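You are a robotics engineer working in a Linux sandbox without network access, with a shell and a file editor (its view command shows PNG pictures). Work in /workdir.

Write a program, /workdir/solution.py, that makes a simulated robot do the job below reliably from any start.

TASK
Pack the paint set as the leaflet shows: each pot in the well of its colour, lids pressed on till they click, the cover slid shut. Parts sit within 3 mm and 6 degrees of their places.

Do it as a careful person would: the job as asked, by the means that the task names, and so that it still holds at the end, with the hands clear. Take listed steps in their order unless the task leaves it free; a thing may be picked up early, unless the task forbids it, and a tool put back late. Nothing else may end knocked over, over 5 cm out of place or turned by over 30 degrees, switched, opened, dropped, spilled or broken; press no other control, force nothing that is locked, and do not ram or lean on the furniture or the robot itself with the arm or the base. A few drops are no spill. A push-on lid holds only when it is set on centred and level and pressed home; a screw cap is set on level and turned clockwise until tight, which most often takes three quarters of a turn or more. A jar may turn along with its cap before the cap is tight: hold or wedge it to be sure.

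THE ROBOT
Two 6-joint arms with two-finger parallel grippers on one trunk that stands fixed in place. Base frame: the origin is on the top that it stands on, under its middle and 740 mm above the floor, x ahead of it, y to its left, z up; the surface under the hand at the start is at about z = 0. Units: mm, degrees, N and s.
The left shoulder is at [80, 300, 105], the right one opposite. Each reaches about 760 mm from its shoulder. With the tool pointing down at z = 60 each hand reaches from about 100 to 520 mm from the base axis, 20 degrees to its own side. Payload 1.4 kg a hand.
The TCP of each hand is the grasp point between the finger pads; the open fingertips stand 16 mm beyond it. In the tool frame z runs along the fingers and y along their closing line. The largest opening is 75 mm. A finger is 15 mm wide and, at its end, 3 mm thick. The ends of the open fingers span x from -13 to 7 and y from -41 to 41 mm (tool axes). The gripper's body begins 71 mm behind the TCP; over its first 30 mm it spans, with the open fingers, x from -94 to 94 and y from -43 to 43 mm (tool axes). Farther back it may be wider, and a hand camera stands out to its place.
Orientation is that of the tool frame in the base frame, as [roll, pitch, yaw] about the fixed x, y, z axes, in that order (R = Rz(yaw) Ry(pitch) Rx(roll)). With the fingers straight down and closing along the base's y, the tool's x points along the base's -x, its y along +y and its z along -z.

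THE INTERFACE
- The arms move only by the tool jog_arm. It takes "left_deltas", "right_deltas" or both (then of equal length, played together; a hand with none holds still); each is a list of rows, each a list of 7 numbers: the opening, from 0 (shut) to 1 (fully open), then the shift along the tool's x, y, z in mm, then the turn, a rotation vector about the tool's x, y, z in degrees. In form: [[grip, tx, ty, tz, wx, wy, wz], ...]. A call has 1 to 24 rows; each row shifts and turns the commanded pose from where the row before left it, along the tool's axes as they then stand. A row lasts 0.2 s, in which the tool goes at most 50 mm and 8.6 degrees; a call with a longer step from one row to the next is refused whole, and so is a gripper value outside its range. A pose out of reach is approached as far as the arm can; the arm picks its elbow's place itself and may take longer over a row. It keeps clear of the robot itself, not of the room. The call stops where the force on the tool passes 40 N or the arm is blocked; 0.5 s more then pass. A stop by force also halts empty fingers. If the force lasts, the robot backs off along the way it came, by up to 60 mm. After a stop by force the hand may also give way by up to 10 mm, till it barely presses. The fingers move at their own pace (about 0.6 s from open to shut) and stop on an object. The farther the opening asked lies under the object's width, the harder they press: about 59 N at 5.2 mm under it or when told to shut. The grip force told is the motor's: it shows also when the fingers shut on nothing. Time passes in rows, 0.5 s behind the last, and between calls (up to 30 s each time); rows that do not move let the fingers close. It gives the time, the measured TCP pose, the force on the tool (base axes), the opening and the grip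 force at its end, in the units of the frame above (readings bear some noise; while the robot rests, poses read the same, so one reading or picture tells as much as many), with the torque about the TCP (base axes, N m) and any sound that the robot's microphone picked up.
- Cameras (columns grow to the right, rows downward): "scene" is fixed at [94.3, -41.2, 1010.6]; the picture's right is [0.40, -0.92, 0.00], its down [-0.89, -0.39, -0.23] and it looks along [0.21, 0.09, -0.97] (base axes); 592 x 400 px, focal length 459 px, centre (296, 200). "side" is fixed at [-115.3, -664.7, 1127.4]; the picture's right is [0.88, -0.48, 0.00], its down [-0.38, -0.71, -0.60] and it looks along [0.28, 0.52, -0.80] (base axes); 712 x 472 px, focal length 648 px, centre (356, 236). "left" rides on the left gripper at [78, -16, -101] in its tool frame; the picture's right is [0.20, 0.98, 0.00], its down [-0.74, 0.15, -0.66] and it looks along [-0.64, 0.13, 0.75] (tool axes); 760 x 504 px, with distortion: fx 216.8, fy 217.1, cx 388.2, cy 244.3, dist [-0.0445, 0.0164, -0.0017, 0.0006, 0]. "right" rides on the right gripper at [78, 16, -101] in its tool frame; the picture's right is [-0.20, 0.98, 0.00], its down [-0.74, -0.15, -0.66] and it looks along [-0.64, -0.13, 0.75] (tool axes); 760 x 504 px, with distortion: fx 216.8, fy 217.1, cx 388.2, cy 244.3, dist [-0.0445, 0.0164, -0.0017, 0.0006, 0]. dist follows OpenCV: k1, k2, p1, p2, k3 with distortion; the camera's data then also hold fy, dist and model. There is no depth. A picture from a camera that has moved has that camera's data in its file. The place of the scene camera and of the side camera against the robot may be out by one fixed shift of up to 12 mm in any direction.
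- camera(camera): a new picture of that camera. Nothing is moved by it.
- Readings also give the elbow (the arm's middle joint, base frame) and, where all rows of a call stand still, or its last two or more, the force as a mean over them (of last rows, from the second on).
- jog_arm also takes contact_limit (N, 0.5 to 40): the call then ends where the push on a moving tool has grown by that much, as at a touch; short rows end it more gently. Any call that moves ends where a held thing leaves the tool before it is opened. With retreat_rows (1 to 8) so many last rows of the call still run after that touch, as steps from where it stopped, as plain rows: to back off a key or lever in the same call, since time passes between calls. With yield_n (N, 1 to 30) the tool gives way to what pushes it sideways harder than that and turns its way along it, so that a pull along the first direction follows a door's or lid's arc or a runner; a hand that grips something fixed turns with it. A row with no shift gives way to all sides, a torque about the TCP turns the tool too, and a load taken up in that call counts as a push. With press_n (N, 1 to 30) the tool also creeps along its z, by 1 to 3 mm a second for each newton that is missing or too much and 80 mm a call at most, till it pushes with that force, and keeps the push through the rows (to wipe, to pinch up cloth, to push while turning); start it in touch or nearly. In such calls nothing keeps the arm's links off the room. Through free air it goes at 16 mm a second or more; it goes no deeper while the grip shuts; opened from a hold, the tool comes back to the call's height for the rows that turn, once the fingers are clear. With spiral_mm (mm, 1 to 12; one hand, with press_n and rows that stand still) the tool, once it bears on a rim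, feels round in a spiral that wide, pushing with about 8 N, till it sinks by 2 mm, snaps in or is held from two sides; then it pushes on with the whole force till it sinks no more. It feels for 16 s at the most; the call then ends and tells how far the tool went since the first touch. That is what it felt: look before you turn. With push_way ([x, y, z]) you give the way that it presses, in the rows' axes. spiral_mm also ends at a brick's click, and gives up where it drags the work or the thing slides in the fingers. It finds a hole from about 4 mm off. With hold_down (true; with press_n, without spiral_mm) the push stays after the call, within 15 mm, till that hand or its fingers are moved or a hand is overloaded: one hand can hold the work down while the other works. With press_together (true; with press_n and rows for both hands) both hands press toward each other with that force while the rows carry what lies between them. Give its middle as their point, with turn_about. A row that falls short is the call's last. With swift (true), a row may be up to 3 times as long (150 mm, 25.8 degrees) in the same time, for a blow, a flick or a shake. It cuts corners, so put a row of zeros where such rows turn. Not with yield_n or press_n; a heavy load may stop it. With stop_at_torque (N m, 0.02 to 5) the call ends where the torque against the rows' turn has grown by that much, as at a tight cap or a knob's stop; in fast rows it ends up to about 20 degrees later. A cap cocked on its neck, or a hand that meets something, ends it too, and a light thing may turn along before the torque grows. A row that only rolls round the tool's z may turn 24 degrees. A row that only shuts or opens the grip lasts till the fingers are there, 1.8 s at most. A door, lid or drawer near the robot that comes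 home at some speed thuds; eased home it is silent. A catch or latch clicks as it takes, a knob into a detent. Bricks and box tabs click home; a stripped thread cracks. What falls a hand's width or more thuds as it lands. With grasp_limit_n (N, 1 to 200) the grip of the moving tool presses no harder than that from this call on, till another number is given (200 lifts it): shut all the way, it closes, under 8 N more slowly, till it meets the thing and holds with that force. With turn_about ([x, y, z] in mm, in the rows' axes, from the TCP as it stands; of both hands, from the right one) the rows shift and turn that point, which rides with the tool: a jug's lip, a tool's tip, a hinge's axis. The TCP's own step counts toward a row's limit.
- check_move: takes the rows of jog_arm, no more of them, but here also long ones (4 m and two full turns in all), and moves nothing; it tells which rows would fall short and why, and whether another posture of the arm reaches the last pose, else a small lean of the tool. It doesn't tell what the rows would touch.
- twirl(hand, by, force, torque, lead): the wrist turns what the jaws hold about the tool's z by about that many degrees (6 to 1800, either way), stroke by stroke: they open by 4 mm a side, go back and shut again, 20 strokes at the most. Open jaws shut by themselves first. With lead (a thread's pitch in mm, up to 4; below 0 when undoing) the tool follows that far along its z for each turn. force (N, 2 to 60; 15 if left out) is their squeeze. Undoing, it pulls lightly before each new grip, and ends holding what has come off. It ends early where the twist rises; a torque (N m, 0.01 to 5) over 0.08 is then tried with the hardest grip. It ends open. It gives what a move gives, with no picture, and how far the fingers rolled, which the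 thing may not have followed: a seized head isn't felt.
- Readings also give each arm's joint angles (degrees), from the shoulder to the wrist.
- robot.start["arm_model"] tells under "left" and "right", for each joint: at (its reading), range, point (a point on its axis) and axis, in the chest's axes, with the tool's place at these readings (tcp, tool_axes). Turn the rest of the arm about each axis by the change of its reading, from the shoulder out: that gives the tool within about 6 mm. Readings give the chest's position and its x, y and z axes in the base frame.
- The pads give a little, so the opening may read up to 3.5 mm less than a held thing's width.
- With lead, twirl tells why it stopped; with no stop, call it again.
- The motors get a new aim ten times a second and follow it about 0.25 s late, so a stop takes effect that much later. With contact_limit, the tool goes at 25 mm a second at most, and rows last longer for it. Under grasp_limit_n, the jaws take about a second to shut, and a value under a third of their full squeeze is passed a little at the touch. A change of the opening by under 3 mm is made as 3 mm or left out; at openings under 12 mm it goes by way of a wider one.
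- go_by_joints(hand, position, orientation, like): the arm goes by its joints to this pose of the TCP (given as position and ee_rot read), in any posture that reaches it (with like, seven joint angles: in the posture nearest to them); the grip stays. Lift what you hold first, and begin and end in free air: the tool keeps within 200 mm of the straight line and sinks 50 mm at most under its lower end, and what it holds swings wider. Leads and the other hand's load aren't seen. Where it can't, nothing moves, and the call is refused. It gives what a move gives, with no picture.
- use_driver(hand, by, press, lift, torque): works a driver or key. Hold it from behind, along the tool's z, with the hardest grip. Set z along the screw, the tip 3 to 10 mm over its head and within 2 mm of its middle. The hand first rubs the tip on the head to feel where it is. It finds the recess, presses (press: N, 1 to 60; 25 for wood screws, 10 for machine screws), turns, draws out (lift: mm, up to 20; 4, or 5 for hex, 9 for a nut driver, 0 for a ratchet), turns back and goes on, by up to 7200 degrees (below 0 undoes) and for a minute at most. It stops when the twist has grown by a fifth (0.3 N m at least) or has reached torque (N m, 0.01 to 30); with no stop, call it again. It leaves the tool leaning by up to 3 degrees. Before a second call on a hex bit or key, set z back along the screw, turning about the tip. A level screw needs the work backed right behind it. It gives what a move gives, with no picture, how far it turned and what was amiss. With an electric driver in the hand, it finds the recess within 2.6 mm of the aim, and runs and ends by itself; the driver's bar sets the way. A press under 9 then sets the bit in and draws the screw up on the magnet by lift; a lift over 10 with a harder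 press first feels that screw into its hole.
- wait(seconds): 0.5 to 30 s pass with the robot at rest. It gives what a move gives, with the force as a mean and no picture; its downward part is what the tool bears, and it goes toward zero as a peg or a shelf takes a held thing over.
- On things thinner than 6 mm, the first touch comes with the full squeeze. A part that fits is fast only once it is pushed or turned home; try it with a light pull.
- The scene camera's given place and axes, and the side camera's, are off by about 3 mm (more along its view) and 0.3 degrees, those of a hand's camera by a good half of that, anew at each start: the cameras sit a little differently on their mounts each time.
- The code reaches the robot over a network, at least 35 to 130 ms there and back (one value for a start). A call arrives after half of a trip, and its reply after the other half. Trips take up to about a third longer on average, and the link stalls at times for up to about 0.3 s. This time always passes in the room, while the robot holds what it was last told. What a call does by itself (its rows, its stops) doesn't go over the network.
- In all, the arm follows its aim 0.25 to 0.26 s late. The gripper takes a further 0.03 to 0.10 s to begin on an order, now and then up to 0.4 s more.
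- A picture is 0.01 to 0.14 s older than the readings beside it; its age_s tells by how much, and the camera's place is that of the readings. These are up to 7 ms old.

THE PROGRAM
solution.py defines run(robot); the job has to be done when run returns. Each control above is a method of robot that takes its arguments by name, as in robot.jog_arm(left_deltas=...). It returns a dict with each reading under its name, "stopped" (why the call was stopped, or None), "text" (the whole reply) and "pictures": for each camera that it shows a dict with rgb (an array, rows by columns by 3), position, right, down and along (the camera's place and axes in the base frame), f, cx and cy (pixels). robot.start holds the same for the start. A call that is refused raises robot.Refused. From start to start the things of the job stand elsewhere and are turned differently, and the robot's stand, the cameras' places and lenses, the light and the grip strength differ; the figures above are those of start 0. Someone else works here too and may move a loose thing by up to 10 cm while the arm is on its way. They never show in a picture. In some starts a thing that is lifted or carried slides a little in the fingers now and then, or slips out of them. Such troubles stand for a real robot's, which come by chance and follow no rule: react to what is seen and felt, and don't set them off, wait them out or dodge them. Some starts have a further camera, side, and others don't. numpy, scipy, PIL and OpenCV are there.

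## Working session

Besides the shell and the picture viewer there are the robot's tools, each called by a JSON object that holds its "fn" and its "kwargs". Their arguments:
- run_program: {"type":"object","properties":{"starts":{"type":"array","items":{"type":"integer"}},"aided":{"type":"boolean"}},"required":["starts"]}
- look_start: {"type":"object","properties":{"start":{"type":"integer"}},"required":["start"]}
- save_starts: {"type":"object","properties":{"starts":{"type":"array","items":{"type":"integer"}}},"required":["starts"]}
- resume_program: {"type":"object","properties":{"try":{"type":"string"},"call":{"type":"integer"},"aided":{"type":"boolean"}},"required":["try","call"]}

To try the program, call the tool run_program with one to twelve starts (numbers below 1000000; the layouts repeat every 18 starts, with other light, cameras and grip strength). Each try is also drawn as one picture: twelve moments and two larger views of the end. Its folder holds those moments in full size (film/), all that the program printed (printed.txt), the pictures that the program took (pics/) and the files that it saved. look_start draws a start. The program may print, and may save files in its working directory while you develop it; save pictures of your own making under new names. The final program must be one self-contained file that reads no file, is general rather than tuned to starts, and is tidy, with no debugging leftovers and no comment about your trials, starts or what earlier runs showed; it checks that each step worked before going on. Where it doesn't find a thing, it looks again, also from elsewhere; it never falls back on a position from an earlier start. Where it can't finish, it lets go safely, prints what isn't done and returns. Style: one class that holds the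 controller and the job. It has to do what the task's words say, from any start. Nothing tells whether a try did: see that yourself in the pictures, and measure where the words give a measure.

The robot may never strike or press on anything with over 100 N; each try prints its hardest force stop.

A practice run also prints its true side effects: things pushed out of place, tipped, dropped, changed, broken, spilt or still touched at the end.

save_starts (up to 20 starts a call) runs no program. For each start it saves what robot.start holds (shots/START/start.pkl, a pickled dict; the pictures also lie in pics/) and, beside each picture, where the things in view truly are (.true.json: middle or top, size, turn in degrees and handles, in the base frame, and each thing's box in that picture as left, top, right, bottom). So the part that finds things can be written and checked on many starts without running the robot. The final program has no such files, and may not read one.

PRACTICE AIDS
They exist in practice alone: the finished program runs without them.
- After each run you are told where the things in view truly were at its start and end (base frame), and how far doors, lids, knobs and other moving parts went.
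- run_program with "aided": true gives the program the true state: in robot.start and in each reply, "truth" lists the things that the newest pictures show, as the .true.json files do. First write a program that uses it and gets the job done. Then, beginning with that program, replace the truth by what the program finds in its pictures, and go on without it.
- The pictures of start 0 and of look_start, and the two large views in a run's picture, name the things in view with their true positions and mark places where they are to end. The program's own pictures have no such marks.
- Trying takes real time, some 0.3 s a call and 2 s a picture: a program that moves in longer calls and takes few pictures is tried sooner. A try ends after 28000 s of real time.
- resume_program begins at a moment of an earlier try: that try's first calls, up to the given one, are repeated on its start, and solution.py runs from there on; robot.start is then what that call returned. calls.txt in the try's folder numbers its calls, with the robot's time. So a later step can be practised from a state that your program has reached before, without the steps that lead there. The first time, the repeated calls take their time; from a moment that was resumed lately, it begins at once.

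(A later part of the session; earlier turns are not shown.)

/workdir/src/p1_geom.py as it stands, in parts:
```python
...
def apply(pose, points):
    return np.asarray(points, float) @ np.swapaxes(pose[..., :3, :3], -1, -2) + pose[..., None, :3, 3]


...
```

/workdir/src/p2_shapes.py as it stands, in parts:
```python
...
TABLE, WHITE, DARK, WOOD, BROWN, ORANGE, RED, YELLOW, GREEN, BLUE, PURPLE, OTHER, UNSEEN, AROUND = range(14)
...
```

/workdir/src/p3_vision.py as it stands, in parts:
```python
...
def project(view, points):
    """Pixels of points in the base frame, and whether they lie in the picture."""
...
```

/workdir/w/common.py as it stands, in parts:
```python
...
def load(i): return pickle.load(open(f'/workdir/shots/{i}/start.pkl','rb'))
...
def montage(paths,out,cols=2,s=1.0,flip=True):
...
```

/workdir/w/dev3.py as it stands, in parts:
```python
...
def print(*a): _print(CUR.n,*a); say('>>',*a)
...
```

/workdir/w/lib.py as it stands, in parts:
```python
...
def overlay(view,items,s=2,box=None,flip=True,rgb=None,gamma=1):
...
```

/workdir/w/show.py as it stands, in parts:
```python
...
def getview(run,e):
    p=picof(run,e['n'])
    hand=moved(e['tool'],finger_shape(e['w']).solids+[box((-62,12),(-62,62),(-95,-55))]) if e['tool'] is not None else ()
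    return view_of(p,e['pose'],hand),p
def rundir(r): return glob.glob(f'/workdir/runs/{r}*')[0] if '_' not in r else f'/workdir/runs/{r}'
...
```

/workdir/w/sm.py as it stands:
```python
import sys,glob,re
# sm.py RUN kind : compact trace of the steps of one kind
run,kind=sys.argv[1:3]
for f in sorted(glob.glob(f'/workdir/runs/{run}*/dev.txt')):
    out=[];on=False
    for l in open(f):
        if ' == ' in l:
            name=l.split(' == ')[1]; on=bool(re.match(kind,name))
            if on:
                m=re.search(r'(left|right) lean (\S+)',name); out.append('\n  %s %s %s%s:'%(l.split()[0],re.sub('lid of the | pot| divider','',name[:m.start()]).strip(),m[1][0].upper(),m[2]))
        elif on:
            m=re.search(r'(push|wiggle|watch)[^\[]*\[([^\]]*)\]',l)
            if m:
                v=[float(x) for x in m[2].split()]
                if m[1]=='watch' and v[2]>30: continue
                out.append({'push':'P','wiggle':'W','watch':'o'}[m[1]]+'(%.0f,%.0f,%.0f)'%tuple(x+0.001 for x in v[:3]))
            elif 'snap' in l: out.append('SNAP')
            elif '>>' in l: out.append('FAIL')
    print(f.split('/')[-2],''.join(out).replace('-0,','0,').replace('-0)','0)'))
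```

```bash
cd /workdir; cat src/p3_vision.py; cat w/dry.py
```

```text
# ---------------------------------------------------------------- pictures

def camera_pose(picture):
    pose = at(*picture["position"])
    pose[:3, :3] = Rotation.from_matrix(np.column_stack([picture[k] for k in ("right", "down", "along")])).as_matrix()
    return pose


def view_of(picture, pose, hand=()):
    """A picture with its camera's pose and a colour label for each pixel; the solids in hand are masked out."""
    rgb = np.asarray(picture["rgb"], np.float32)
    shift = 0.0 if "dist" in picture else -0.5
    view = Record(pose=pose, eye=pose[:3, 3], rgb=cv2.GaussianBlur(rgb, (0, 0), 0.7), size=np.array(rgb.shape[1::-1]),
                  focal=np.array([picture["f"], picture.get("fy", picture["f"])]),
                  centre=np.array([picture["cx"], picture["cy"]]) + shift,
                  dist=np.array(picture.get("dist", np.zeros(5)), float))
    mask = np.zeros(rgb.shape[:2], np.uint8)
    for body in hand:
        cv2.fillConvexPoly(mask, cv2.convexHull(project(view, body.corners)[0].round().astype(np.int32)), 1)
    labels, view.light = colour_labels(view)
    view.labels = np.where(cv2.dilate(mask, np.ones((5, 5))), UNSEEN, labels).astype(np.uint8)
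    return view


def project(view, points):
    """Pixels of points in the base frame, and whether they lie in the picture."""
    local = (points - view.eye) @ view.pose[:3, :3]
    depth = np.maximum(local[..., 2], 1.0)
    x, y = np.clip(local[..., 0] / depth, -3, 3), np.clip(local[..., 1] / depth, -3, 3)
    k1, k2, p1, p2, k3 = view.dist
    r2 = x * x + y * y
    gain = 1 + r2 * (k1 + r2 * (k2 + r2 * k3))
    bent = x * gain + 2 * p1 * x * y + p2 * (r2 + 2 * x * x), y * gain + 2 * p2 * x * y + p1 * (r2 + 2 * y * y)
    pixels = np.stack(bent, -1) * view.focal + view.centre
    return pixels, (local[..., 2] > 10) & (r2 < 4.5) & ((pixels > 2) & (pixels < view.size - 3)).all(-1)


def colours_at(view, points):
    """Colour labels and brightness at points in the base frame."""
    pixels, inside = project(view, points)
    columns, rows = np.moveaxis(np.where(inside[..., None], pixels + 0.5, 0).astype(int), -1, 0)
    return np.where(inside, view.labels[rows, columns], UNSEEN), view.light[rows, columns]


def colour_labels(view):
    """Colour classes and brightness after a white balance on the grey table; white counts as table here."""
    pixels, inside = project(view, grid(range(0, 480, 6), range(-600, 500, 6), [0]))
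    samples = view.rgb[pixels[inside, 1].astype(int), pixels[inside, 0].astype(int)]
    samples = samples[(np.ptp(samples, axis=1) < 0.2 * samples.max(1)) & (samples.max(1) > 70)]
    grey = np.median(samples, 0) if len(samples) > 30 else np.full(3, 135.0)
    hue, sat, value = cv2.split(cv2.cvtColor(view.rgb / grey.astype(np.float32), cv2.COLOR_RGB2HSV))
    neutral = (sat < 0.2) | (sat * value < 0.07)
    rules = [(neutral & (value > 0.42), TABLE), (neutral, DARK),
             ((hue < 11) | (hue > 335), RED), ((hue < 26.5) & (sat > 0.52), ORANGE),
             ((hue < 26.5) & (value < 0.75), BROWN), ((hue < 39) | ((hue < 65) & (sat < 0.4)), WOOD),
             (hue < 65, YELLOW), (hue < 150, GREEN), (hue < 195, OTHER), (hue < 245, BLUE), (hue < 310, PURPLE)]
    return np.select(*zip(*rules), OTHER), value


def swatches(shape, eye):
    """What colours a shape shows to an eye in its own frame: points, labels, and a table that scores what is seen."""
    random = np.random.default_rng(0)
    aims = [random.uniform(shape.low - (7, 7, 0), shape.high + (7, 7, 0), (260, 3))]
    aims += [random.dirichlet(np.full(len(s.corners), 0.3), 14) @ s.corners
             for s in shape.solids if s.colour != shape.colour]
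    aims += [random.uniform(shape.low, shape.high, (40, 3)) * keep + bound * (1 - keep) + out * (1 - keep)
             for keep in 1 - np.eye(3)[:2] for bound, out in ((shape.low, -4), (shape.high, 4))]
    rays = np.vstack(aims) - eye
    depths = entry_depths(eye, rays, shape.solids)
    hit = np.isfinite(depths.min(0))
    colours = np.array([s.colour for s in shape.solids] + [AROUND])
    labels = np.where(hit, colours[depths.argmin(0)], AROUND)
    points = eye + rays * np.where(hit, depths.min(0), 1.0)[:, None]
    scores = np.eye(AROUND + 1)
    scores[AROUND] = 0.6
    scores[AROUND, [TABLE, shape.colour]] = 1.0, 0.0
    scores[:, [DARK, UNSEEN]] = 0.45
    return points[labels != OTHER], labels[labels != OTHER], scores


def colour_match(view, poses, points, labels, scores):
    """How well poses agree with the picture's colours, from 0 to 1; white is what outshines the table around."""
    seen, light = colours_at(view, apply(poses, points))
    ground = (seen == TABLE) & (labels == AROUND)
    level = ((light * ground).sum(-1, keepdims=True) + 1) / (ground.sum(-1, keepdims=True) + 1)
    seen = np.where((seen == TABLE) & (light > 1.17 * level), WHITE, seen)
    weights = np.bincount(labels)[labels] ** -0.6
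    return scores[labels, seen] @ weights / weights.sum()


def best_offset(score, spread, rounds, count):
    """Cross-entropy search for the offset with the highest score, starting from a normal spread about zero."""
    random, mean, cov = np.random.default_rng(0), np.zeros(len(spread)), spread
    for _ in range(rounds):
        trials = random.multivariate_normal(mean, cov, count, method="eigh")
        elite = trials[np.argsort(score(trials))[-count // 10:]]
        mean, cov = elite.mean(0), 0.8 * np.cov(elite.T) + 0.2 * cov
    return mean


def fit_colours(view, shape, pose, spread, blockers=()):
    """The pose near a given one that best matches the picture's colours, and its score."""
    for scale in (1.0, 0.15):
        points, labels, scores = swatches(shape, apply(inv(pose), [view.eye])[0])
        free = ~hidden(view.eye, apply(pose, points), blockers)
        if free.sum() < 20:
            return pose, 0.0
        match = lambda poses: colour_match(view, poses, points[free], labels[free], scores)
        pose = pose @ motion(best_offset(lambda six: match(pose @ motion(six)), spread * scale, 6, 160))
    return pose, np.interp(free[labels != AROUND].mean(), (0, 0.95), (0.45, match(pose)))


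def find(view, shape, blockers, allowed):
    """The best few upright places on the table for a shape, as (score, pose); allowed filters points in the base frame."""
    size = shape.high - shape.low
    cell = np.clip(size[:2].mean() / 8, 5, 18)
    xs, ys = np.arange(-60, 640, cell), np.arange(-900, 620, cell)
    seeds = grid(xs, ys, [size[2] * 0.8])
    seen, light = colours_at(view, seeds)
    if shape.colour == WHITE:
        level = median_filter(light.reshape(len(xs), len(ys)), 11).ravel()
        seen = np.where((seen == TABLE) & (light > 1.15 * level), WHITE, seen)
    free = lambda points: allowed(points) & (clearance(points, blockers) > 1) & ~hidden(view.eye, points, blockers)
    seeds = seeds[seen == shape.colour]
    seeds = seeds[free(seeds)]
    if not len(seeds):
        return []
    seeds = seeds[::len(seeds) // 1200 + 1]
    poses = at(seeds[:, :1], seeds[:, 1:2], 0, np.arange(0, shape.period or 1, 12)).reshape(-1, 4, 4)
    points, labels, scores = swatches(shape, np.array([0, 0, 3000.0]))
    score = np.concatenate([colour_match(view, part, points[::2], labels[::2], scores)
                            for part in np.array_split(poses, len(poses) // 1500 + 1)])
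    found = []
    while len(found) < 4 and score.max() > 0.4:
        best = poses[score.argmax()]
        pose, value = fit_colours(view, shape, best, spread_of(cell, cell, 0, 0, 0, 7 * bool(shape.period)), blockers)
        found += [(value, pose)] * bool(free(raised(pose, size[2] * 0.8)[None, :3, 3])[0])
        score[(gap(poses, best) < 0.7 * size[:2].max()) & (np.abs(wrap(yaw_of(poses) - yaw_of(best))) < 40)] = 0
    return sorted(found, key=lambda entry: -entry[0])


def visible_edges(view, shape, pose, blockers):
    """Edge samples that the camera can see: points and stretches in the shape's frame."""
    eye = apply(inv(pose), [view.eye])[0]
    points, stretch, radius = shape.edges[:, :3], shape.edges[:, 3:6], shape.edges[:, 6:]
    along = stretch / np.linalg.norm(stretch, axis=1, keepdims=True)
    across = np.cross(along, eye - points)
    distance = np.linalg.norm(across, axis=1, keepdims=True) + 1e-9
    across, share = across / distance, np.clip(radius / distance, -1, 1)
    points = points + radius * (across * np.sqrt(1 - share ** 2) + np.cross(across, along) * share)
    placed = apply(pose, points)
    seen = ~hidden(eye, points, shape.solids) & ~hidden(view.eye, placed, blockers) & (colours_at(view, placed)[0] != UNSEEN)
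    seen &= distance[:, 0] > 0.25 * np.linalg.norm(eye - points, axis=1)
    return points[seen], stretch[seen]


def edge_profiles(view, pose, points, stretch, offsets):
    """For each edge sample: the colour contrast across it at pixel offsets, its rate with the pose, and its weight."""
    pixels = project(view, apply(pose, points))[0]
    tangent = (project(view, apply(pose, points + 0.1 * stretch))[0] - pixels) * 10
    length = np.linalg.norm(tangent, axis=1) + 1e-9
    tangent /= length[:, None]
    normal = tangent[:, ::-1] * (-1, 1)
    rates = ((project(view, apply(pose @ motion(np.eye(6) * 0.01), points))[0] - pixels) * normal).sum(-1).T / 0.01
    steps = np.concatenate([[offsets[0] - 0.5], offsets, [offsets[-1] + 0.5]])
    maps = [(pixels[:, None] + steps[:, None] * normal[:, None] + side * tangent[:, None]).astype(np.float32)
            for side in (-1.2, 0, 1.2)]
    colour = np.mean([cv2.remap(view.rgb, m, None, cv2.INTER_CUBIC, borderMode=cv2.BORDER_REPLICATE) for m in maps], 0)
    weights = np.minimum(length / 2.5, 1)
    return np.linalg.norm(colour[:, 2:] - colour[:, :-2], axis=2), rates, weights * min(1, 80 / weights.sum())


def snap_to_edges(view, shape, pose, prior, trust, blockers):
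    """Draws a pose onto the nearest edges in the picture, held back by the prior pose."""
    offsets = np.arange(-6, 7) / 2
    fit = Record(pose=prior, spread=inv(trust), count=0, share=0.0, score=-np.inf)
    for _ in range(3):
        points, stretch = visible_edges(view, shape, pose, blockers)
        if len(points) < 12:
            return fit
        contrast, rates, worth = edge_profiles(view, pose, points, stretch, offsets)
        left, middle, right = contrast[:, :-2], contrast[:, 1:-1], contrast[:, 2:]
        peaks = (middle >= left) & (middle > right) & (middle > 4)
        index = np.arange(len(points)), (peaks * np.minimum(middle, 25) * np.exp(-offsets[1:-1] ** 2 / 4)).argmax(1)
        a, b, c = left[index], middle[index], right[index]
        miss = offsets[1:-1][index[1]] + np.clip(0.25 * (a - c) / np.minimum(a - 2 * b + c, -1e-6), -0.5, 0.5)
        six, away = np.zeros(6), six_of(inv(prior) @ pose)
        for _ in range(5):
            weights = worth * peaks[index] * b / (b + 6) / (0.3 ** 2 + 0.5 * (miss - rates @ six) ** 2)
            normal = trust + rates.T @ (weights[:, None] * rates)
            six = np.linalg.solve(normal, rates.T @ (weights * miss) - trust @ away)
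        pose, miss = pose @ motion(six), miss - rates @ six
    score = 3 * worth @ (peaks[index] * b / (b + 12) * np.exp(-miss ** 2)) - 0.5 * (six + away) @ trust @ (six + away)
    share = np.average(peaks[index] & (np.abs(miss) < 0.8), weights=worth)
    return Record(pose=pose, spread=inv(normal), count=len(points), share=share, score=score)


def fit_edges(view, shape, prior, spread, blockers=(), start=None):
    """Pose of a shape from its edges, given a prior pose and its covariance in mm and degrees along the shape's axes.

    The result holds the pose, its covariance, the number of edge samples in sight and the share of them found.
    """
    trust = inv(spread + 1e-6 * np.eye(6))
    pose, roam = (prior, spread) if start is None else (start, inv(trust + np.diag([0.1, 0.1, 0.1, 0.3, 0.3, 0.3])))
    starts = [pose]
    points, stretch = visible_edges(view, shape, pose, blockers)
    if len(points) >= 12:
        contrast, rates, worth = edge_profiles(view, pose, points, stretch, np.arange(-32, 33) / 2)
        strength = cv2.GaussianBlur(contrast / (contrast + 12), (0, 0), 1.0, sigmaY=0.01)
        rows, away = np.arange(len(points)), six_of(inv(prior) @ pose)

        def score(six):
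            columns = np.clip(six @ rates.T * 2 + 32.5, 0, 64).astype(int)
            return 3 * strength[rows, columns] @ worth - 0.5 * ((six + away) @ trust * (six + away)).sum(1)

        starts += [pose @ motion(best_offset(score, roam * scale, 10, 600)) for scale in (1.0, 0.3)]
    return max((snap_to_edges(view, shape, pose, prior, trust, blockers) for pose in starts), key=lambda fit: fit.score)
from lib import *
exec(compile(open('/workdir/src/p4_robot.py').read(),'p4','exec'))
class R:
    Refused=KeyError
class Dry(Packer):
    calls=0
    def jog(s,arm,steps,**o):
        s.calls+=1; s.reply=dict(s.reply); c=arm.command
        s.reply[arm.name+'_position']=c[:3,3]; s.reply[arm.name+'_ee_rot']=Rotation.from_matrix(c[:3,:3]).as_euler('xyz',degrees=True); s.reply[arm.name+'_grip_width']=arm.width or s.w; s.clicked=s.clicked or c[2,3]<32
    def settle(s,arm): pass
    def look(s,arm): s.calls+=1
    def seek(s,*a): return True
    def watch_load(s,*a): pass
    def calibrate_camera(s,arm): pass
    def calibrate(s,arm):
        n=s.calls; s.sightings+=[Record(arm=arm)]*3; Packer.calibrate(s,arm); s.out.append('CAL%s%d'%(arm.name[0],s.calls-n))
    def calibrate_joints(s,arm): pass
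    def align_overview(s): s.park(s.working)
    def in_grooves(s,*a): return True
    def watch_cover(s,*a): s.calls+=1; return True
    def shape(s,t): return t.shape
    def is_home(s,*a): s.calls+=1; return True
    def miss(s,*a): return np.zeros(6)
    def follow(s,arm,poses,touching=False):
        Packer.follow(s,arm,poses,True); a=joint_angles(arm.links,np.asarray(poses))-arm.offsets
        if body_gap(arm.links,a).min()<5 or room(arm.links,a).min()<2: s.out.append('[gap %d room %d]'%(body_gap(arm.links,a).min(),room(arm.links,a).min()))
    def survey(s):
        for arm in s.arms: s.park(arm)
        s.working=None
        if s.rack.pose is not None: return
        T={}
        for t in truth(s.i): T.setdefault(t['name'],[]).append(levelled(tpose(t)))
        s.case.pose=T['paint case'][0]; P=s.parts; s.rack.pose=T['long divider'][0]
        V=[view_of(p,camera_pose(p)) for k,p in sorted(s.robot.start['pictures'].items()) if k in('scene','side')]
        from scipy.optimize import linear_sum_assignment
        g=grid(np.arange(-18,19,3),np.arange(-18,19,3),[25])
        M=np.array([[sum((colours_at(w,apply(q,g))[0]==p.shape.colour).sum() for w in V) for q in T['paint pot']] for p in P[4:8]])
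        for i,j in zip(*linear_sum_assignment(-M)): P[4+i].pose=T['paint pot'][j]
        P[8].pose=T['chunky brush'][0]; P[13].pose=T['sliding cover'][0]
        for p,q in zip(P[9:13],T['pot lid']): p.pose=q
        for t in s.standing():
            if not t.holder and t is not s.rack: t.pose=at(*s.rng.normal(0,s.noise,2))@t.pose
        for v in V: v.hiding=[]
        V[0].hiding=[x for a in s.arms for x in arm_solids(joint_frames(a.links,joint_angles(a.links,read_pose(s.robot.start,a.name))))]; s.furnish(V[0])
    def carry_out(s,plan):
        thing=plan.thing
        if plan.value>0 and plan.arm.calibrated:
            s.w=thing.widths[plan.hold]
            s.out.append('%s:%s%d%s/%.2f'%(thing.kind[:3],plan.arm.name[0].upper(),LEANS[plan.hold%len(LEANS)],'abcdef'[plan.hold//len(LEANS)].strip('a'),plan.value)+('' if plan.goal is None else '->(%d,%d,%d)'%(*plan.goal[:2,3],yaw_of(plan.goal))))
        Packer.carry_out(s,plan)
if __name__=='__main__':
  for i in (map(int,sys.argv[2:]) if sys.argv[2:] else range(18)):
    r=R(); r.start=load(i); s=Dry(r); s.i=i; s.out=[]; s.noise=float(sys.argv[1]); s.rng=np.random.default_rng(i+int(time.time())); t0=time.time(); s.work(); print(i,' '.join(s.out),'| calls',s.calls,'%.0fs'%(time.time()-t0),flush=True)
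```

```bash
cd /workdir; python w/sm.py 028 'lid' | cut -c1-420; ls runs | tail -20
```

```text
028_start72 
  258 red L6:o(4,1,19)P(-1,0,1)P(-1,0,0)SNAPP(0,0,-1)
  276 yellow L18:o(3,1,20)P(3,1,10)P(0,-1,22)o(6,0,18)P(3,1,9)P(-1,1,23)o(5,-1,20)P(3,-1,9)P(0,1,23)o(5,0,18)P(3,1,9)P(1,1,24)o(4,-1,18)P(2,0,9)P(-1,-2,22)FAIL
  314 yellow L6:o(-2,-1,19)P(2,1,1)P(1,1,0)P(1,2,0)SNAPP(1,1,-2)
  333 green R38:o(3,-1,19)P(1,-1,7)P(1,-1,23)o(4,1,19)P(1,-1,7)P(-1,1,20)o(4,1,19)P(-1,-1,2)P(0,1,0)P(0,1,0)SNAPP(0,1,-2)
  365 blue L12:o(-4,-1,19)P(2,0,2)P(1,1,0)P(2,0,0)SNAPP(1,1,-1)
028_start73 
  221 red R24:o(-3,2,17)o(-5,1,17)P(1,0,2)P(2,0,1)P(1,-1,0)SNAPP(2,0,-1)
  242 yellow R18:o(-3,1,16)P(1,0,2)P(2,0,1)P(1,0,0)SNAPP(2,1,-1)
  261 green R18:o(6,-1,19)P(0,0,7)P(1,-2,22)o(4,-1,20)P(0,0,7)P(0,1,22)o(3,0,20)P(-2,0,2)P(0,0,1)P(-1,0,0)SNAPP(0,0,-1)
  288 blue R-8:o(1,2,19)o(5,2,17)P(-2,-1,1)P(0,-1,0)P(-2,-1,-1)SNAPP(-2,0,-3)
028_start74 
  282 red R30:o(4,-1,21)P(0,1,3)P(1,0,1)P(0,1,0)SNAPP(0,0,-1)
  303 yellow R6:o(-4,1,18)P(2,0,0)P(1,1,-1)P(1,1,-1)SNAPP(0,1,-3)
  322 green R12:o(5,2,21)o(3,-1,15)P(-2,0,2)P(-1,0,0)SNAPP(-1,0,-1)
  342 blue L12:o(-3,0,18)P(0,0,0)P(1,0,-1)P(1,-1,-1)SNAPP(1,0,-3)
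028_start75 
  274 red L24:o(3,1,20)P(0,0,2)P(0,1,1)P(1,-1,0)SNAPP(0,0,-1)
  293 yellow L30:o(3,1,20)P(1,1,8)P(0,0,23)o(5,-1,19)P(1,0,8)P(0,-1,20)o(4,0,18)P(1,0,8)P(0,1,23)o(5,-1,19)P(-1,1,3)P(-1,1,1)P(0,-1,1)SNAPP(7,2,0)
  324 green L30:
  329 green L30:
  334 green L30:FAIL
  382 green R30:o(-3,2,18)o(-5,1,18)P(2,0,2)P(1,-1,1)P(2,0,1)P(2,0,0)SNAPP(2,0,-1)
  405 blue R38:o(4,0,20)P(0,0,2)P(1,1,0)P(1,0,0)P(2,0,-1)SNAPP(1,0,-2)
028_start76 
  325 red L38:o(1,-2,24)o(4,0,17)P(-1,-1,9)P(1,2,20)o(4,0,21)P(1,-2,8)P(0,0,22)o(4,-1,21)P(1,-2,9)P(1,0,20)o(4,-1,19)P(1,-1,9)P(1,0,23)o(4,0,19)P(1,-1,9)P(1,0,21)FAIL
  372 red L24:o(-4,0,16)P(1,0,1)P(0,-1,-1)P(1,-1,-2)P(1,-1,-2)SNAPP(1,0,-4)
  392 yellow L18:o(-2,2,14)o(-4,-1,17)P(1,0,5)P(0,-1,25)o(-4,1,19)P(1,0,1)P(1,0,0)P(1,-1,-1)P(1,-1,-2)SNAPP(1,0,-3)
  418 green L18:o(-1,1,18)P(1,0,1)P(1,0,0)P(0,-1,-1)SNAPP(0,0,-2)
  437 blue R12:o(-3,0,18)P(1,0,1)P(1,0,0)P(1,0,0)SNAPP(1,0,-2)
028_start77 
  38 yellow L12:
  58 yellow L12:
  60 yellow L12:
  264 red L18:
  271 red L18:o(-3,0,18)P(2,0,1)P(2,1,0)P(3,0,-1)P(3,0,-2)SNAPP(3,0,-3)
  293 yellow L18:o(-2,-2,18)P(1,0,1)P(2,0,0)P(2,0,-1)P(2,1,-2)P(3,0,-3)SNAPP(2,0,-4)
  314 green R18:o(-4,-1,18)P(2,0,1)P(1,-1,1)P(2,0,0)P(2,-1,0)SNAPP(2,0,-1)
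  340 blue R12:o(-4,0,17)P(2,1,2)P(1,-1,1)P(2,0,1)SNAPP(1,0,-1)
028_start78 
  237 red R12:o(5,-1,19)P(-1,1,2)P(0,1,1)SNAPP(0,1,0)
  255 yellow R6:o(4,1,17)P(-1,0,1)P(0,-1,1)SNAPP(-1,0,-1)
  274 green R38:o(3,2,17)o(5,1,16)P(0,-1,2)P(1,-1,1)SNAPP(0,-1,-1)
  294 blue R6:FAIL
  342 blue R0:o(-5,-1,18)P(1,0,1)P(0,1,0)SNAPP(0,0,-2)
028_start79 
  245 red R12:o(3,-2,17)o(4,1,17)P(-2,1,2)P(0,0,0)SNAPP(0,0,-1)
  265 yellow R12:o(5,1,19)P(-2,1,2)P(-1,1,0)SNAPP(-1,0,-1)
  283 green R12:o(3,2,20)o(2,-1,17)P(-2,1,3)P(-2,1,1)SNAPP(-1,1,-1)
  303 blue R6:
  305 blue R6:o(1,1,20)P(-2,1,2)P(-1,1,0)SNAPP(-1,1,-1)
028_start80 
  254 red R-16:
  256 red L-32:FAIL
  302 red R12:o(-4,4,18)o(-5,1,17)P(2,0,1)P(1,-1,1)P(2,0,0)SNAPP(1,0,-1)
  324 yellow R6:o(-3,2,18)o(-4,1,17)P(2,0,1)P(2,0,0)P(2,0,0)SNAPP(2,0,-1)
  345 green R6:o(-4,3,19)o(-5,1,18)P(-1,0,6)P(1,-2,22)o(-5,1,18)P(2,-1,1)P(2,0,0)SNAPP(2,-1,-1)
  369 blue L-32:FAIL
  401 blue L-32:FAIL
  439 blue L-32:FAIL
  447 blue L-32:FAIL
  485 blue L-32:FAILFAILFAIL
028_start81 
  265 red R12:o(5,0,20)P(-1,0,1)P(-1,0,-1)P(0,0,-1)SNAPP(0,0,-2)
  289 yellow R6:o(-6,1,17)P(1,0,1)P(1,0,0)P(1,-1,0)SNAPP(0,-1,-2)
  308 green R6:o(4,-2,18)o(4,0,17)P(-2,0,1)P(-2,0,-1)SNAPP(-1,0,-2)
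  328 blue R6:o(5,-1,20)P(-1,0,1)P(0,0,-1)SNAPP(0,0,-2)
028_start82 
  234 red R18:o(-4,3,14)o(-5,1,15)P(1,0,2)P(1,0,0)P(1,0,0)P(2,0,-1)SNAPP(1,0,-2)
  256 yellow R30:o(2,-1,19)P(-1,-1,2)P(0,1,1)P(0,0,0)P(0,0,0)SNAPP(0,1,-2)
  276 green R12:o(-4,2,16)o(-5,1,15)P(2,0,1)P(2,0,0)P(2,0,-1)SNAPP(2,0,-2)
  297 blue R6:o(-3,1,17)P(2,0,1)P(2,-1,0)P(2,-1,0)SNAPP(1,-1,-2)
028_start83 
  246 red R-8:o(6,-2,17)o(5,2,16)P(-1,0,1)P(-1,0,1)SNAPP(-1,0,-1)
  266 yellow R12:o(8,0,20)P(-1,-1,1)P(-1,-1,0)SNAPP(0,0,-1)
  284 green R12:o(7,-2,19)o(4,1,17)P(-2,0,1)P(-1,0,0)SNAPP(0,0,-1)
  304 blue R6:o(4,1,19)P(-2,0,1)P(-1,-1,0)SNAPP(-1,-1,-1)
024_start70
024_start71
025_start68
026_start68
027_start59
028_start72
028_start73
028_start74
028_start75
028_start76
028_start77
028_start78
028_start79
028_start80
028_start81
028_start82
028_start83
029_start80
030_start72
031_start76
```

```bash
cd /workdir; grep -h "  load " runs/028*/dev.txt | awk '{print}' | grep -v "slid -\|slid [0-9] " | head -40; grep -n -A14 "== lid" runs/028_start72/dev.txt | cut -c1-230 | head -70
```

```text
249   load 47 0.9 [-0.5  0.   0.  -0.   0.3 -0.3] slid 11 w 10.9
284   load 40 0.72 [-3.8 -0.3  6.9  0.1  4.8  0. ] slid 16 w 31.3
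346   load 40 0.69 [-3.2 -0.   1.  -0.4 -3.  -0.1] slid 20 w 31.3
252   load 59 0.95 [ 0.9 -0.   3.5  0.  -0.8  0. ] slid 16 w 28.9
355   load 42 0.81 [ 0.8  0.3  2.1  0.4 -0.1  0. ] slid 10 w 31.2
191   load 62 0.95 [ 0.9 -0.1  3.  -0.2  0.2 -0. ] slid 12 w 28.8
135   load 62 0.96 [ 1.   0.1  3.3  0.1 -0.3  0. ] slid 13 w 28.9
369   load 246 0.73 [-0.  -2.5 -0.1 -0.3  0.   0.1] slid 47 w 13.3
142   load 59 0.96 [ 0.7 -0.1  3.   0.1 -0.3  0. ] slid 12 w 28.9
164   load 62 0.96 [ 0.7  0.1  3.8 -0.   0.3  0. ] slid 20 w 28.7
185   load 58 0.97 [-0.7 -0.2  2.2 -0.1 -0.3 -0. ] slid 11 w 28.8
273   load 41 1.0 [ 0.9 -0.1  3.1 -0.1  0.5 -0. ] slid 13 w 31.4
226   load 66 0.97 [ 0.5 -0.  -1.6 -0.   0.2  0. ] slid 11 w 10.9
240   load 64 0.98 [-1.7 -0.2  3.5 -0.   2.9  0.2] slid 21 w 10.9
256   load 56 0.76 [-0.4  0.5  0.3  0.1  3.4  0.4] slid 17 w 10.8
236   load 64 0.97 [-0.9 -0.1  1.8 -0.   2.9 -0.1] slid 13 w 11.0
331   load 246 0.24 [ -0.4   5.6 -12.3  14.3   0.    0.1] slid 72 w 14.2
150:258 == lid of the red pot left lean 6 hold 0 val 0.98 from [123  18   0   0] goal None case [311  78   0 -84]
151-260   spot lid of the red pot OK 73 0.97 [ 5.9 -1.7  5.5  0.  -1.6 -0. ] z 5.5
152-262   spot lid of the red pot OK 73 0.97 [-0.1 -0.9 -0.5 -0.2  0.9  0. ] z 5.1
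153-266   load 42 0.83 [ 1.   0.4  1.8  0.1 -0.3  0. ] slid 6 w 31.3
154-268   watch [ 0.7 -0.6 37.5 -0.   0.1 -0.4] case 692 0.83 1.6 | load 41 0.95 [ 0.5  0.2  2.5 -0.  -0.1  0. ] slid 8 w 31.3 trim [ 0.4 -0.5  1.8]
155-270   watch [ 3.7  0.7 19.1  0.1 14.6  0.7] case 514 0.78 1.6 | load 42 0.95 [ 0.6  0.3  2.4  0.1 -0.3  0. ] slid 9 w 31.3 trim [ 0.3 -0.5  1.3]
156-271   push [-1.3  0.4  1.3  0.5  0.5 -0. ] F [3.0, -3.2, 2.0]
157-272   push [-1.1  0.1 -0.1  0.4  0.3  0.1] F [0.3, -1.2, 12.5]
158-273   !! jog_arm None snap []
159-273   push [-0.4  0.4 -1.4  0.5  0.2 -0.1] F [2.4, -1.9, 17.8]
160-276 # mark lid of the yellow pot
161:276 == lid of the yellow pot left lean 18 hold 0 val 0.76 from [ 222 -149    0    0] goal None case [311  79   0 -84]
162-278   spot lid of the yellow pot OK 73 0.97 [ 3.2 -2.1  3.  -0.2 -1.   0. ] z 3.0
163-280   spot lid of the yellow pot OK 73 0.97 [-0.4 -2.1 -0.2 -0.1  0.7  0. ] z 2.8
164-284   load 40 0.72 [-3.8 -0.3  6.9  0.1  4.8  0. ] slid 16 w 31.3
165-286   watch [ 0.7 -0.8 37.2  0.1  0.5 -0.6] case 936 0.85 2.1 | load 38 0.71 [-0.1 -0.   0.1  0.1  0.1  0. ] slid 0 w 31.3 trim [ 0.7 -1.3  2.7]
166-288   watch [ 2.5  1.  19.7 -0.7 14.5  0.3] case 903 0.82 2.4 | load 39 0.72 [-0.4 -0.   0.5  0.  -0.1  0. ] slid 3 w 31.3 trim [ 0.4 -1.1  2.4]
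167-289   push [ 2.5  0.6 10.4  0.6 -1.2  0.1] F [1.4, -0.7, 7.1]
168-290   push [ 0.3 -0.7 22.2 -0.3  0.1 -0.4] F [-2.5, 0.6, -1.7]
169-292   watch [ 5.7 -0.  18.  -0.4 15.1  0.1] case 917 0.82 0.7 | load 40 0.95 [ 1.2  0.2 -1.   0.   0.1  0. ] slid 5 w 31.3 trim [ 0.4 -0.9  2.1]
170-293   push [ 2.8  0.8  9.   0.5 -0.9 -0.2] F [2.1, -3.0, 4.6]
171-294   push [-0.9  1.  23.2 -0.1  0.2  0.3] F [-2.5, 0.0, -3.5]
172-296   watch [ 4.5 -0.9 19.7  0.  15.3  0.1] case 922 0.83 1.1 | load 40 0.8 [ 1.   0.1 -0.8  0.   0.2  0. ] slid 7 w 31.3 trim [ 0.5 -0.8  1.8]
173-297   push [ 2.5 -1.3  8.9  0.3 -1.  -0. ] F [2.0, -2.0, 6.7]
174-298   push [-0.1  1.2 22.6  0.2 -0.  -0.3] F [-3.1, 0.5, -1.5]
175-300   watch [ 4.8  0.3 18.4 -0.4 15.2  0.1] case 913 0.82 0.8 | load 40 0.95 [ 1.3  0.2 -1.1  0.   0.2  0. ] slid 5 w 31.3 trim [ 0.5 -0.4  2. ]
--
182:314 == lid of the yellow pot left lean 6 hold 0 val 0.98 from [406 160   0 -15] goal None case [311  78  -1 -84]
183-316   spot lid of the yellow pot OK 73 0.85 [ 4.2  2.2 -2.6 -0.1  0.5  0. ] z -2.6
184-318   spot lid of the yellow pot OK 44 0.96 [ 0.3 -1.  -0.8 -0.  -0.6 -0. ] z -3.4
185-322   load 42 0.95 [-0.6  0.3  0.7 -0.   0.   0. ] slid 2 w 31.3
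186-324   watch [-1.7  0.3 37.5 -0.1  0.3  0.1] case 955 0.82 0.3 | load 42 0.95 [-1.   0.4  1.2  0.2  0.   0. ] slid 5 w 31.3 trim [ 1.  -0.8  1.4]
187-326   watch [ -2.4  -0.6  19.4   0.1 -14.4  -0.6] case 848 0.85 2.3 | load 42 0.95 [-0.3  0.7  0.1  0.3  0.2  0. ] slid 2 w 31.3 trim [ 1.2 -1.   1.3]
188-327   push [ 1.8  0.7  0.9  0.  -0.3  0.2] F [-2.8, 3.6, 1.1]
189-328   push [ 1.3  1.2  0.1  0.4 -0.5  0.1] F [-0.2, 0.3, 10.8]
190-329   push [ 1.4  1.5 -0.4  0.6 -0.4  0.1] F [2.2, -3.0, 15.7]
191-330   !! jog_arm None snap []
192-330   push [ 1.2  0.9 -1.9  0.9 -0.9 -0. ] F [0.9, -0.9, 17.9]
193-333 # mark lid of the green pot
194:333 == lid of the green pot right lean 38 hold 0 val 0.64 from [ 54 -70   0   0] goal None case [312  79  -1 -84]
195-340   spot lid of the green pot OK 74 0.93 [ 1.7  5.1  2.1 -0.6 -1.4 -0. ] z 2.1
196-342   spot lid of the green pot OK 73 0.72 [1.8 0.5 0.5 0.2 2.3 0. ] z 2.7
197-346   load 40 0.69 [-3.2 -0.   1.  -0.4 -3.  -0.1] slid 20 w 31.3
198-348   spot case OK 998 0.83 [ 1.6 -5.7 -2.   0.  -0.2 -0.5] z -2.6
199-348   watch [ 2.3 -4.5 39.1  0.3  0.2  0.2] case 998 0.83 6.8 | load 41 0.88 [ 0.2 -0.3 -0.1 -0.2  0.3 -0. ] slid -0 w 31.3 trim [ 0.9  0.3 -0.1]
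200-350   watch [ 3.1 -1.  18.8  0.7 14.8 -0.5] case 910 0.82 2.5 | load 41 0.88 [-0.1 -0.1 -0.1 -0.2  0.4 -0. ] slid 1 w 31.3 trim [ 0.8 -0.2 -0.2]
201-351   push [ 1.2 -1.1  7.3 -0.2 -1.  -0.4] F [2.2, 2.8, 5.0]
202-352   push [ 1.1 -0.6 23.1 -0.  -0.2  0.2] F [-0.6, -1.6, -1.8]
203-354   watch [ 4.   1.1 19.2  0.3 15.1  0.1] case 912 0.8 0.2 | load 41 0.98 [-0.1 -0.1 -0.1 -0.1  0.4 -0. ] slid 2 w 31.3 trim [ 1.2 -0.1 -0.4]
204-355   push [ 1.1 -1.1  7.3 -0.3 -0.9 -0.3] F [5.3, 5.5, 4.6]
205-356   push [-0.7  1.2 20.4  0.2  0.1  0.3] F [-0.1, 0.2, -2.8]
206-358   watch [ 4.   0.8 18.8  0.1 14.5 -0. ] case 908 0.81 0.1 | load 41 0.93 [-0.1 -0.1 -0.1 -0.2  0.3 -0. ] slid 0 w 31.3 trim [ 1.5 -0.1 -0.3]
207-359   push [-1.5 -0.9  2.1 -0.1  0.2 -0.4] F [2.2, 2.0, 3.2]
208-360   push [ 0.1  0.5  0.3  0.2 -0.2  0. ] F [-1.2, -2.0, 7.9]
--
213:365 == lid of the blue pot left lean 12 hold 0 val 0.86 from [446 259   0   0] goal None case [305  79  -2 -84]
214-372   spot lid of the blue pot OK 73 0.94 [-6.4 -5.  -3.   0.4  0.1  0. ] z -3.0
215-374   spot lid of the blue pot OK 73 0.92 [-0.4 -1.1 -0.1 -0.3  0.  -0. ] z -3.1
216-378   load 40 1.0 [1.2 0.4 1.3 0.2 0.1 0. ] slid 4 w 31.3
217-380   spot case OK 831 0.78 [ 1.1  6.   1.3 -0.6  0.2 -0.4] z -0.7
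218-380   watch [-3.1 -6.8 33.5  0.3  0.1  0.4] case 831 0.78 6.7 | load 40 0.9 [ 0.8  0.4  1.6  0.2 -0.   0. ] slid 4 w 31.3 trim [-0.2  0.1  2.3]
219-382   watch [ -3.7  -1.5  18.8  -0.4 -14.4  -0.6] case 797 0.76 2.3 | load 40 1.0 [1.1 0.4 1.3 0.2 0.1 0. ] slid 4 w 31.3 trim [-0.1 -0.5  2.2]
220-383   push [ 1.5 -0.3  1.5  0.2 -0.2  0. ] F [-4.3, 3.5, -0.5]
221-384   push [ 0.9  1.2  0.3  0.2 -0.5 -0.2] F [3.2, -3.3, 10.3]
222-385   push [ 1.8 -0.4  0.   0.5 -0.7  0.2] F [4.4, -4.3, 13.4]
223-386   !! jog_arm None snap []
224-386   push [ 1.1  0.5 -1.5  0.7 -1.1  0.2] F [0.5, -0.4, 15.6]
225-389 # mark cover
226-389 == cover right lean 12 hold 0 val 0.71 from [ 263 -297    0   97] goal None case [312  80  -1 -84]
227-395   spot cover OK 292 0.96 [ 2.4 -7.9 -1.6 -0.5 -0.9  0.4] z -1.6
```

```bash
cd /workdir; ls shots | head -3; python - <<'P'
import json,glob
f=sorted(glob.glob('/workdir/shots/0/pics/*scene.true.json'))[0]
for t in (lambda d: d if isinstance(d,list) else d.get('things',d))(json.load(open(f))):
    if 'lid' in t['name'] or 'pot' in t['name']: print(t)
P
cat w/show.py; ls runs/028_start72/pics | sed -n 1,400p | tr '\n' ' ' | cut -c1-3000
```

```text
0
1
10
{'name': 'paint pot', 'centre': [446.0, -49.0, 16.0], 'size': [30.0, 30.0, 32.0], 'yaw': 110.0, 'tilt': 0, 'foot_top_z': [0.0, 32.0], 'box': [354, 150, 368, 166]}
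{'name': 'paint pot', 'centre': [462.0, 154.0, 16.0], 'size': [30.0, 30.0, 32.0], 'yaw': 57.0, 'tilt': 0, 'foot_top_z': [0.0, 32.0], 'box': [275, 111, 288, 128]}
{'name': 'paint pot', 'centre': [353.0, -139.0, 16.0], 'size': [30.0, 30.0, 32.0], 'yaw': 165.0, 'tilt': 0, 'foot_top_z': [0.0, 32.0], 'box': [376, 203, 392, 219]}
{'name': 'paint pot', 'centre': [113.0, 81.0, 16.0], 'size': [30.0, 30.0, 32.0], 'yaw': 134.0, 'tilt': 0, 'foot_top_z': [0.0, 32.0], 'box': [240, 265, 255, 280]}
{'name': 'sliding cover', 'centre': [267.0, -298.0, 10.0], 'size': [186.0, 122.0, 20.0], 'yaw': -83.0, 'tilt': 0, 'foot_top_z': [0.0, 20.0], 'box': [389, 238, 485, 311]}
{'name': 'pot lid', 'centre': [448.0, 254.0, 6.0], 'size': [32.0, 32.0, 11.0], 'yaw': 48.0, 'tilt': 0, 'foot_top_z': [0.0, 11.0], 'box': [233, 103, 247, 118]}
{'name': 'pot lid', 'centre': [59.0, -71.0, 6.0], 'size': [32.0, 32.0, 11.0], 'yaw': -174.0, 'tilt': 0, 'foot_top_z': [0.0, 11.0], 'box': [296, 317, 311, 334]}
{'name': 'pot lid', 'centre': [225.0, -152.0, 6.0], 'size': [32.0, 32.0, 11.0], 'yaw': 53.0, 'tilt': 0, 'foot_top_z': [0.0, 11.0], 'box': [360, 260, 375, 275]}
{'name': 'pot lid', 'centre': [128.0, 14.0, 6.0], 'size': [32.0, 32.0, 11.0], 'yaw': 124.0, 'tilt': 0, 'foot_top_z': [0.0, 11.0], 'box': [271, 271, 287, 286]}
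from lib import *
# usage: show.py run n1,n2,.. [scale] [box]
def picof(run,n):
    ns=[int(l.split()[0]) for l in open(run+'/calls.txt') if l.strip().endswith('camera')]
    fs=sorted([f for f in glob.glob(run+'/pics/*.png') if '/000_' not in f],key=lambda f:int(f.split('/')[-1].split('_')[0]))
    return pic(fs[ns.index(n)-len(ns)][:-4])
def getview(run,e):
    p=picof(run,e['n'])
    hand=moved(e['tool'],finger_shape(e['w']).solids+[box((-62,12),(-62,62),(-95,-55))]) if e['tool'] is not None else ()
    return view_of(p,e['pose'],hand),p
def rundir(r): return glob.glob(f'/workdir/runs/{r}*')[0] if '_' not in r else f'/workdir/runs/{r}'
if __name__=='__main__':
    run=rundir(sys.argv[1]); L=pickle.load(open(run+'/log.pkl','rb'))['log']; ims=[]
    s=float(sys.argv[3]) if len(sys.argv)>3 else 1.5; box_=eval(sys.argv[4]) if len(sys.argv)>4 else (170,0,590,340)
    for n in map(int,sys.argv[2].split(',')):
        es=[e for e in L if e['n']==n]
        if not es:
            p=picof(run,n); im=overlay(view_of(p,camera_pose(p)),[],s,box_,rgb=p['rgb'],gamma=.8)
        else:
            v,p=getview(run,es[0]); im=overlay(v,[(e['shape'],e['fit'].pose,e['blockers']) for e in es],s,box_,rgb=p['rgb'],gamma=.8)
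        cv2.putText(im,str(n),(4,16),0,.6,(0,255,0),2); ims.append(im)
    montage(ims,'m.png',max(1,min(len(ims),int(1900/ims[0].shape[1]))),1,False)
000_left.json 000_left.png 000_right.json 000_right.png 000_scene.json 000_scene.png 000_side.json 000_side.png 009_scene.json 009_scene.png 013_left.json 013_left.png 015_left.json 015_left.png 019_left.json 019_left.png 021_left.json 021_left.png 024_left.json 024_left.png 026_left.json 026_left.png 029_left.json 029_left.png 031_left.json 031_left.png 034_left.json 034_left.png 039_scene.json 039_scene.png 042_left.json 042_left.png 044_left.json 044_left.png 049_left.json 049_left.png 051_left.json 051_left.png 054_left.json 054_left.png 056_left.json 056_left.png 059_left.json 059_left.png 062_left.json 062_left.png 064_left.json 064_left.png 070_left.json 070_left.png 073_left.json 073_left.png 077_left.json 077_left.png 080_left.json 080_left.png 082_left.json 082_left.png 085_left.json 085_left.png 087_left.json 087_left.png 090_left.json 090_left.png 092_left.json 092_left.png 098_left.json 098_left.png 100_left.json 100_left.png 104_left.json 104_left.png 107_left.json 107_left.png 109_left.json 109_left.png 111_left.json 111_left.png 114_left.json 114_left.png 119_left.json 119_left.png 121_left.json 121_left.png 126_left.json 126_left.png 128_left.json 128_left.png 131_left.json 131_left.png 133_left.json 133_left.png 135_left.json 135_left.png 138_left.json 138_left.png 140_left.json 140_left.png 142_left.json 142_left.png 153_right.json 153_right.png 155_right.json 155_right.png 159_right.json 159_right.png 161_right.json 161_right.png 163_right.json 163_right.png 165_right.json 165_right.png 168_right.json 168_right.png 170_right.json 170_right.png 172_right.json 172_right.png 174_right.json 174_right.png 176_right.json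 176_right.png 181_right.json 181_right.png 183_right.json 183_right.png 185_right.json 185_right.png 190_right.json 190_right.png 201_left.json 201_left.png 203_left.json 203_left.png 208_left.json 208_left.png 210_left.json 210_left.png 212_left.json 212_left.png 219_left.json 219_left.png 221_left.json 221_left.png 223_left.json 223_left.png 225_left.json 225_left.png 227_left.json 227_left.png 239_right.json 239_right.png 241_right.json 241_right.png 245_right.json 245_right.png 247_right.json 247_right.png 249_right.json 249_right.png 251_right.json 251_right.png 257_right.json 257_right.png 259_right.json 259_right.png 263_right.json 263_right.png 265_right.json 265_right.png 267_right.json 267_right.png 269_right.json 269_right.png 281_left.json 281_left.png 283_left.json 283_left.png 287_left.json 287_left.png 289_left.json 289_left.png 291_left.json 291_left.png 293_left.json 293_left.png 299_left.json 299_left.png 301_left.json 301_left.png 305_left.json 305_left.png 307_left.json 307_left.png 309_left.json 309_left.png 318_left.json 318_left.png 320_left.json 320_left.png 324_left.json 324_left.png 326_left.json 326_left.png 328_left.json 328_left.png 332_left.json 332_left.png 337_left.json 337_left.png 341_left.json 341_left.png 345_left.json 345_left.png 358_left.json 358_left.png 360_left.json 360_left
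```

```bash
cd /workdir/w; cat > lidzoom.py <<'P'
from show import *
ims=[]
for r,ns in (('028_start72',(266,284,292,346,378)),('028_start78',(0,)),):
    run=rundir(r); L=pickle.load(open(run+'/log.pkl','rb'))['log']
    for n in ns:
        es=[e for e in L if e['n']==n and e['shape'].colour==WHITE]
        if not es: continue
        v,p=getview(run,es[0]); c=project(v,apply(es[0]['fit'].pose,[[0,0,5]]))[0][0].astype(int); b=(c[0]-45,c[1]-40,c[0]+45,c[1]+40)
        ims+=[overlay(v,[],4,b,rgb=p['rgb'],gamma=1)]+[overlay(v,[(e['shape'],e['fit'].pose,e['blockers'])],4,b,rgb=p['rgb'],gamma=1) for e in es[:2]]
ims=[ims[3*i+j] for j in range(3) for i in range(len(ims)//3)]
montage(ims,'m.png',5,1,False)
P
python lidzoom.py
```

```text
(no output)
```

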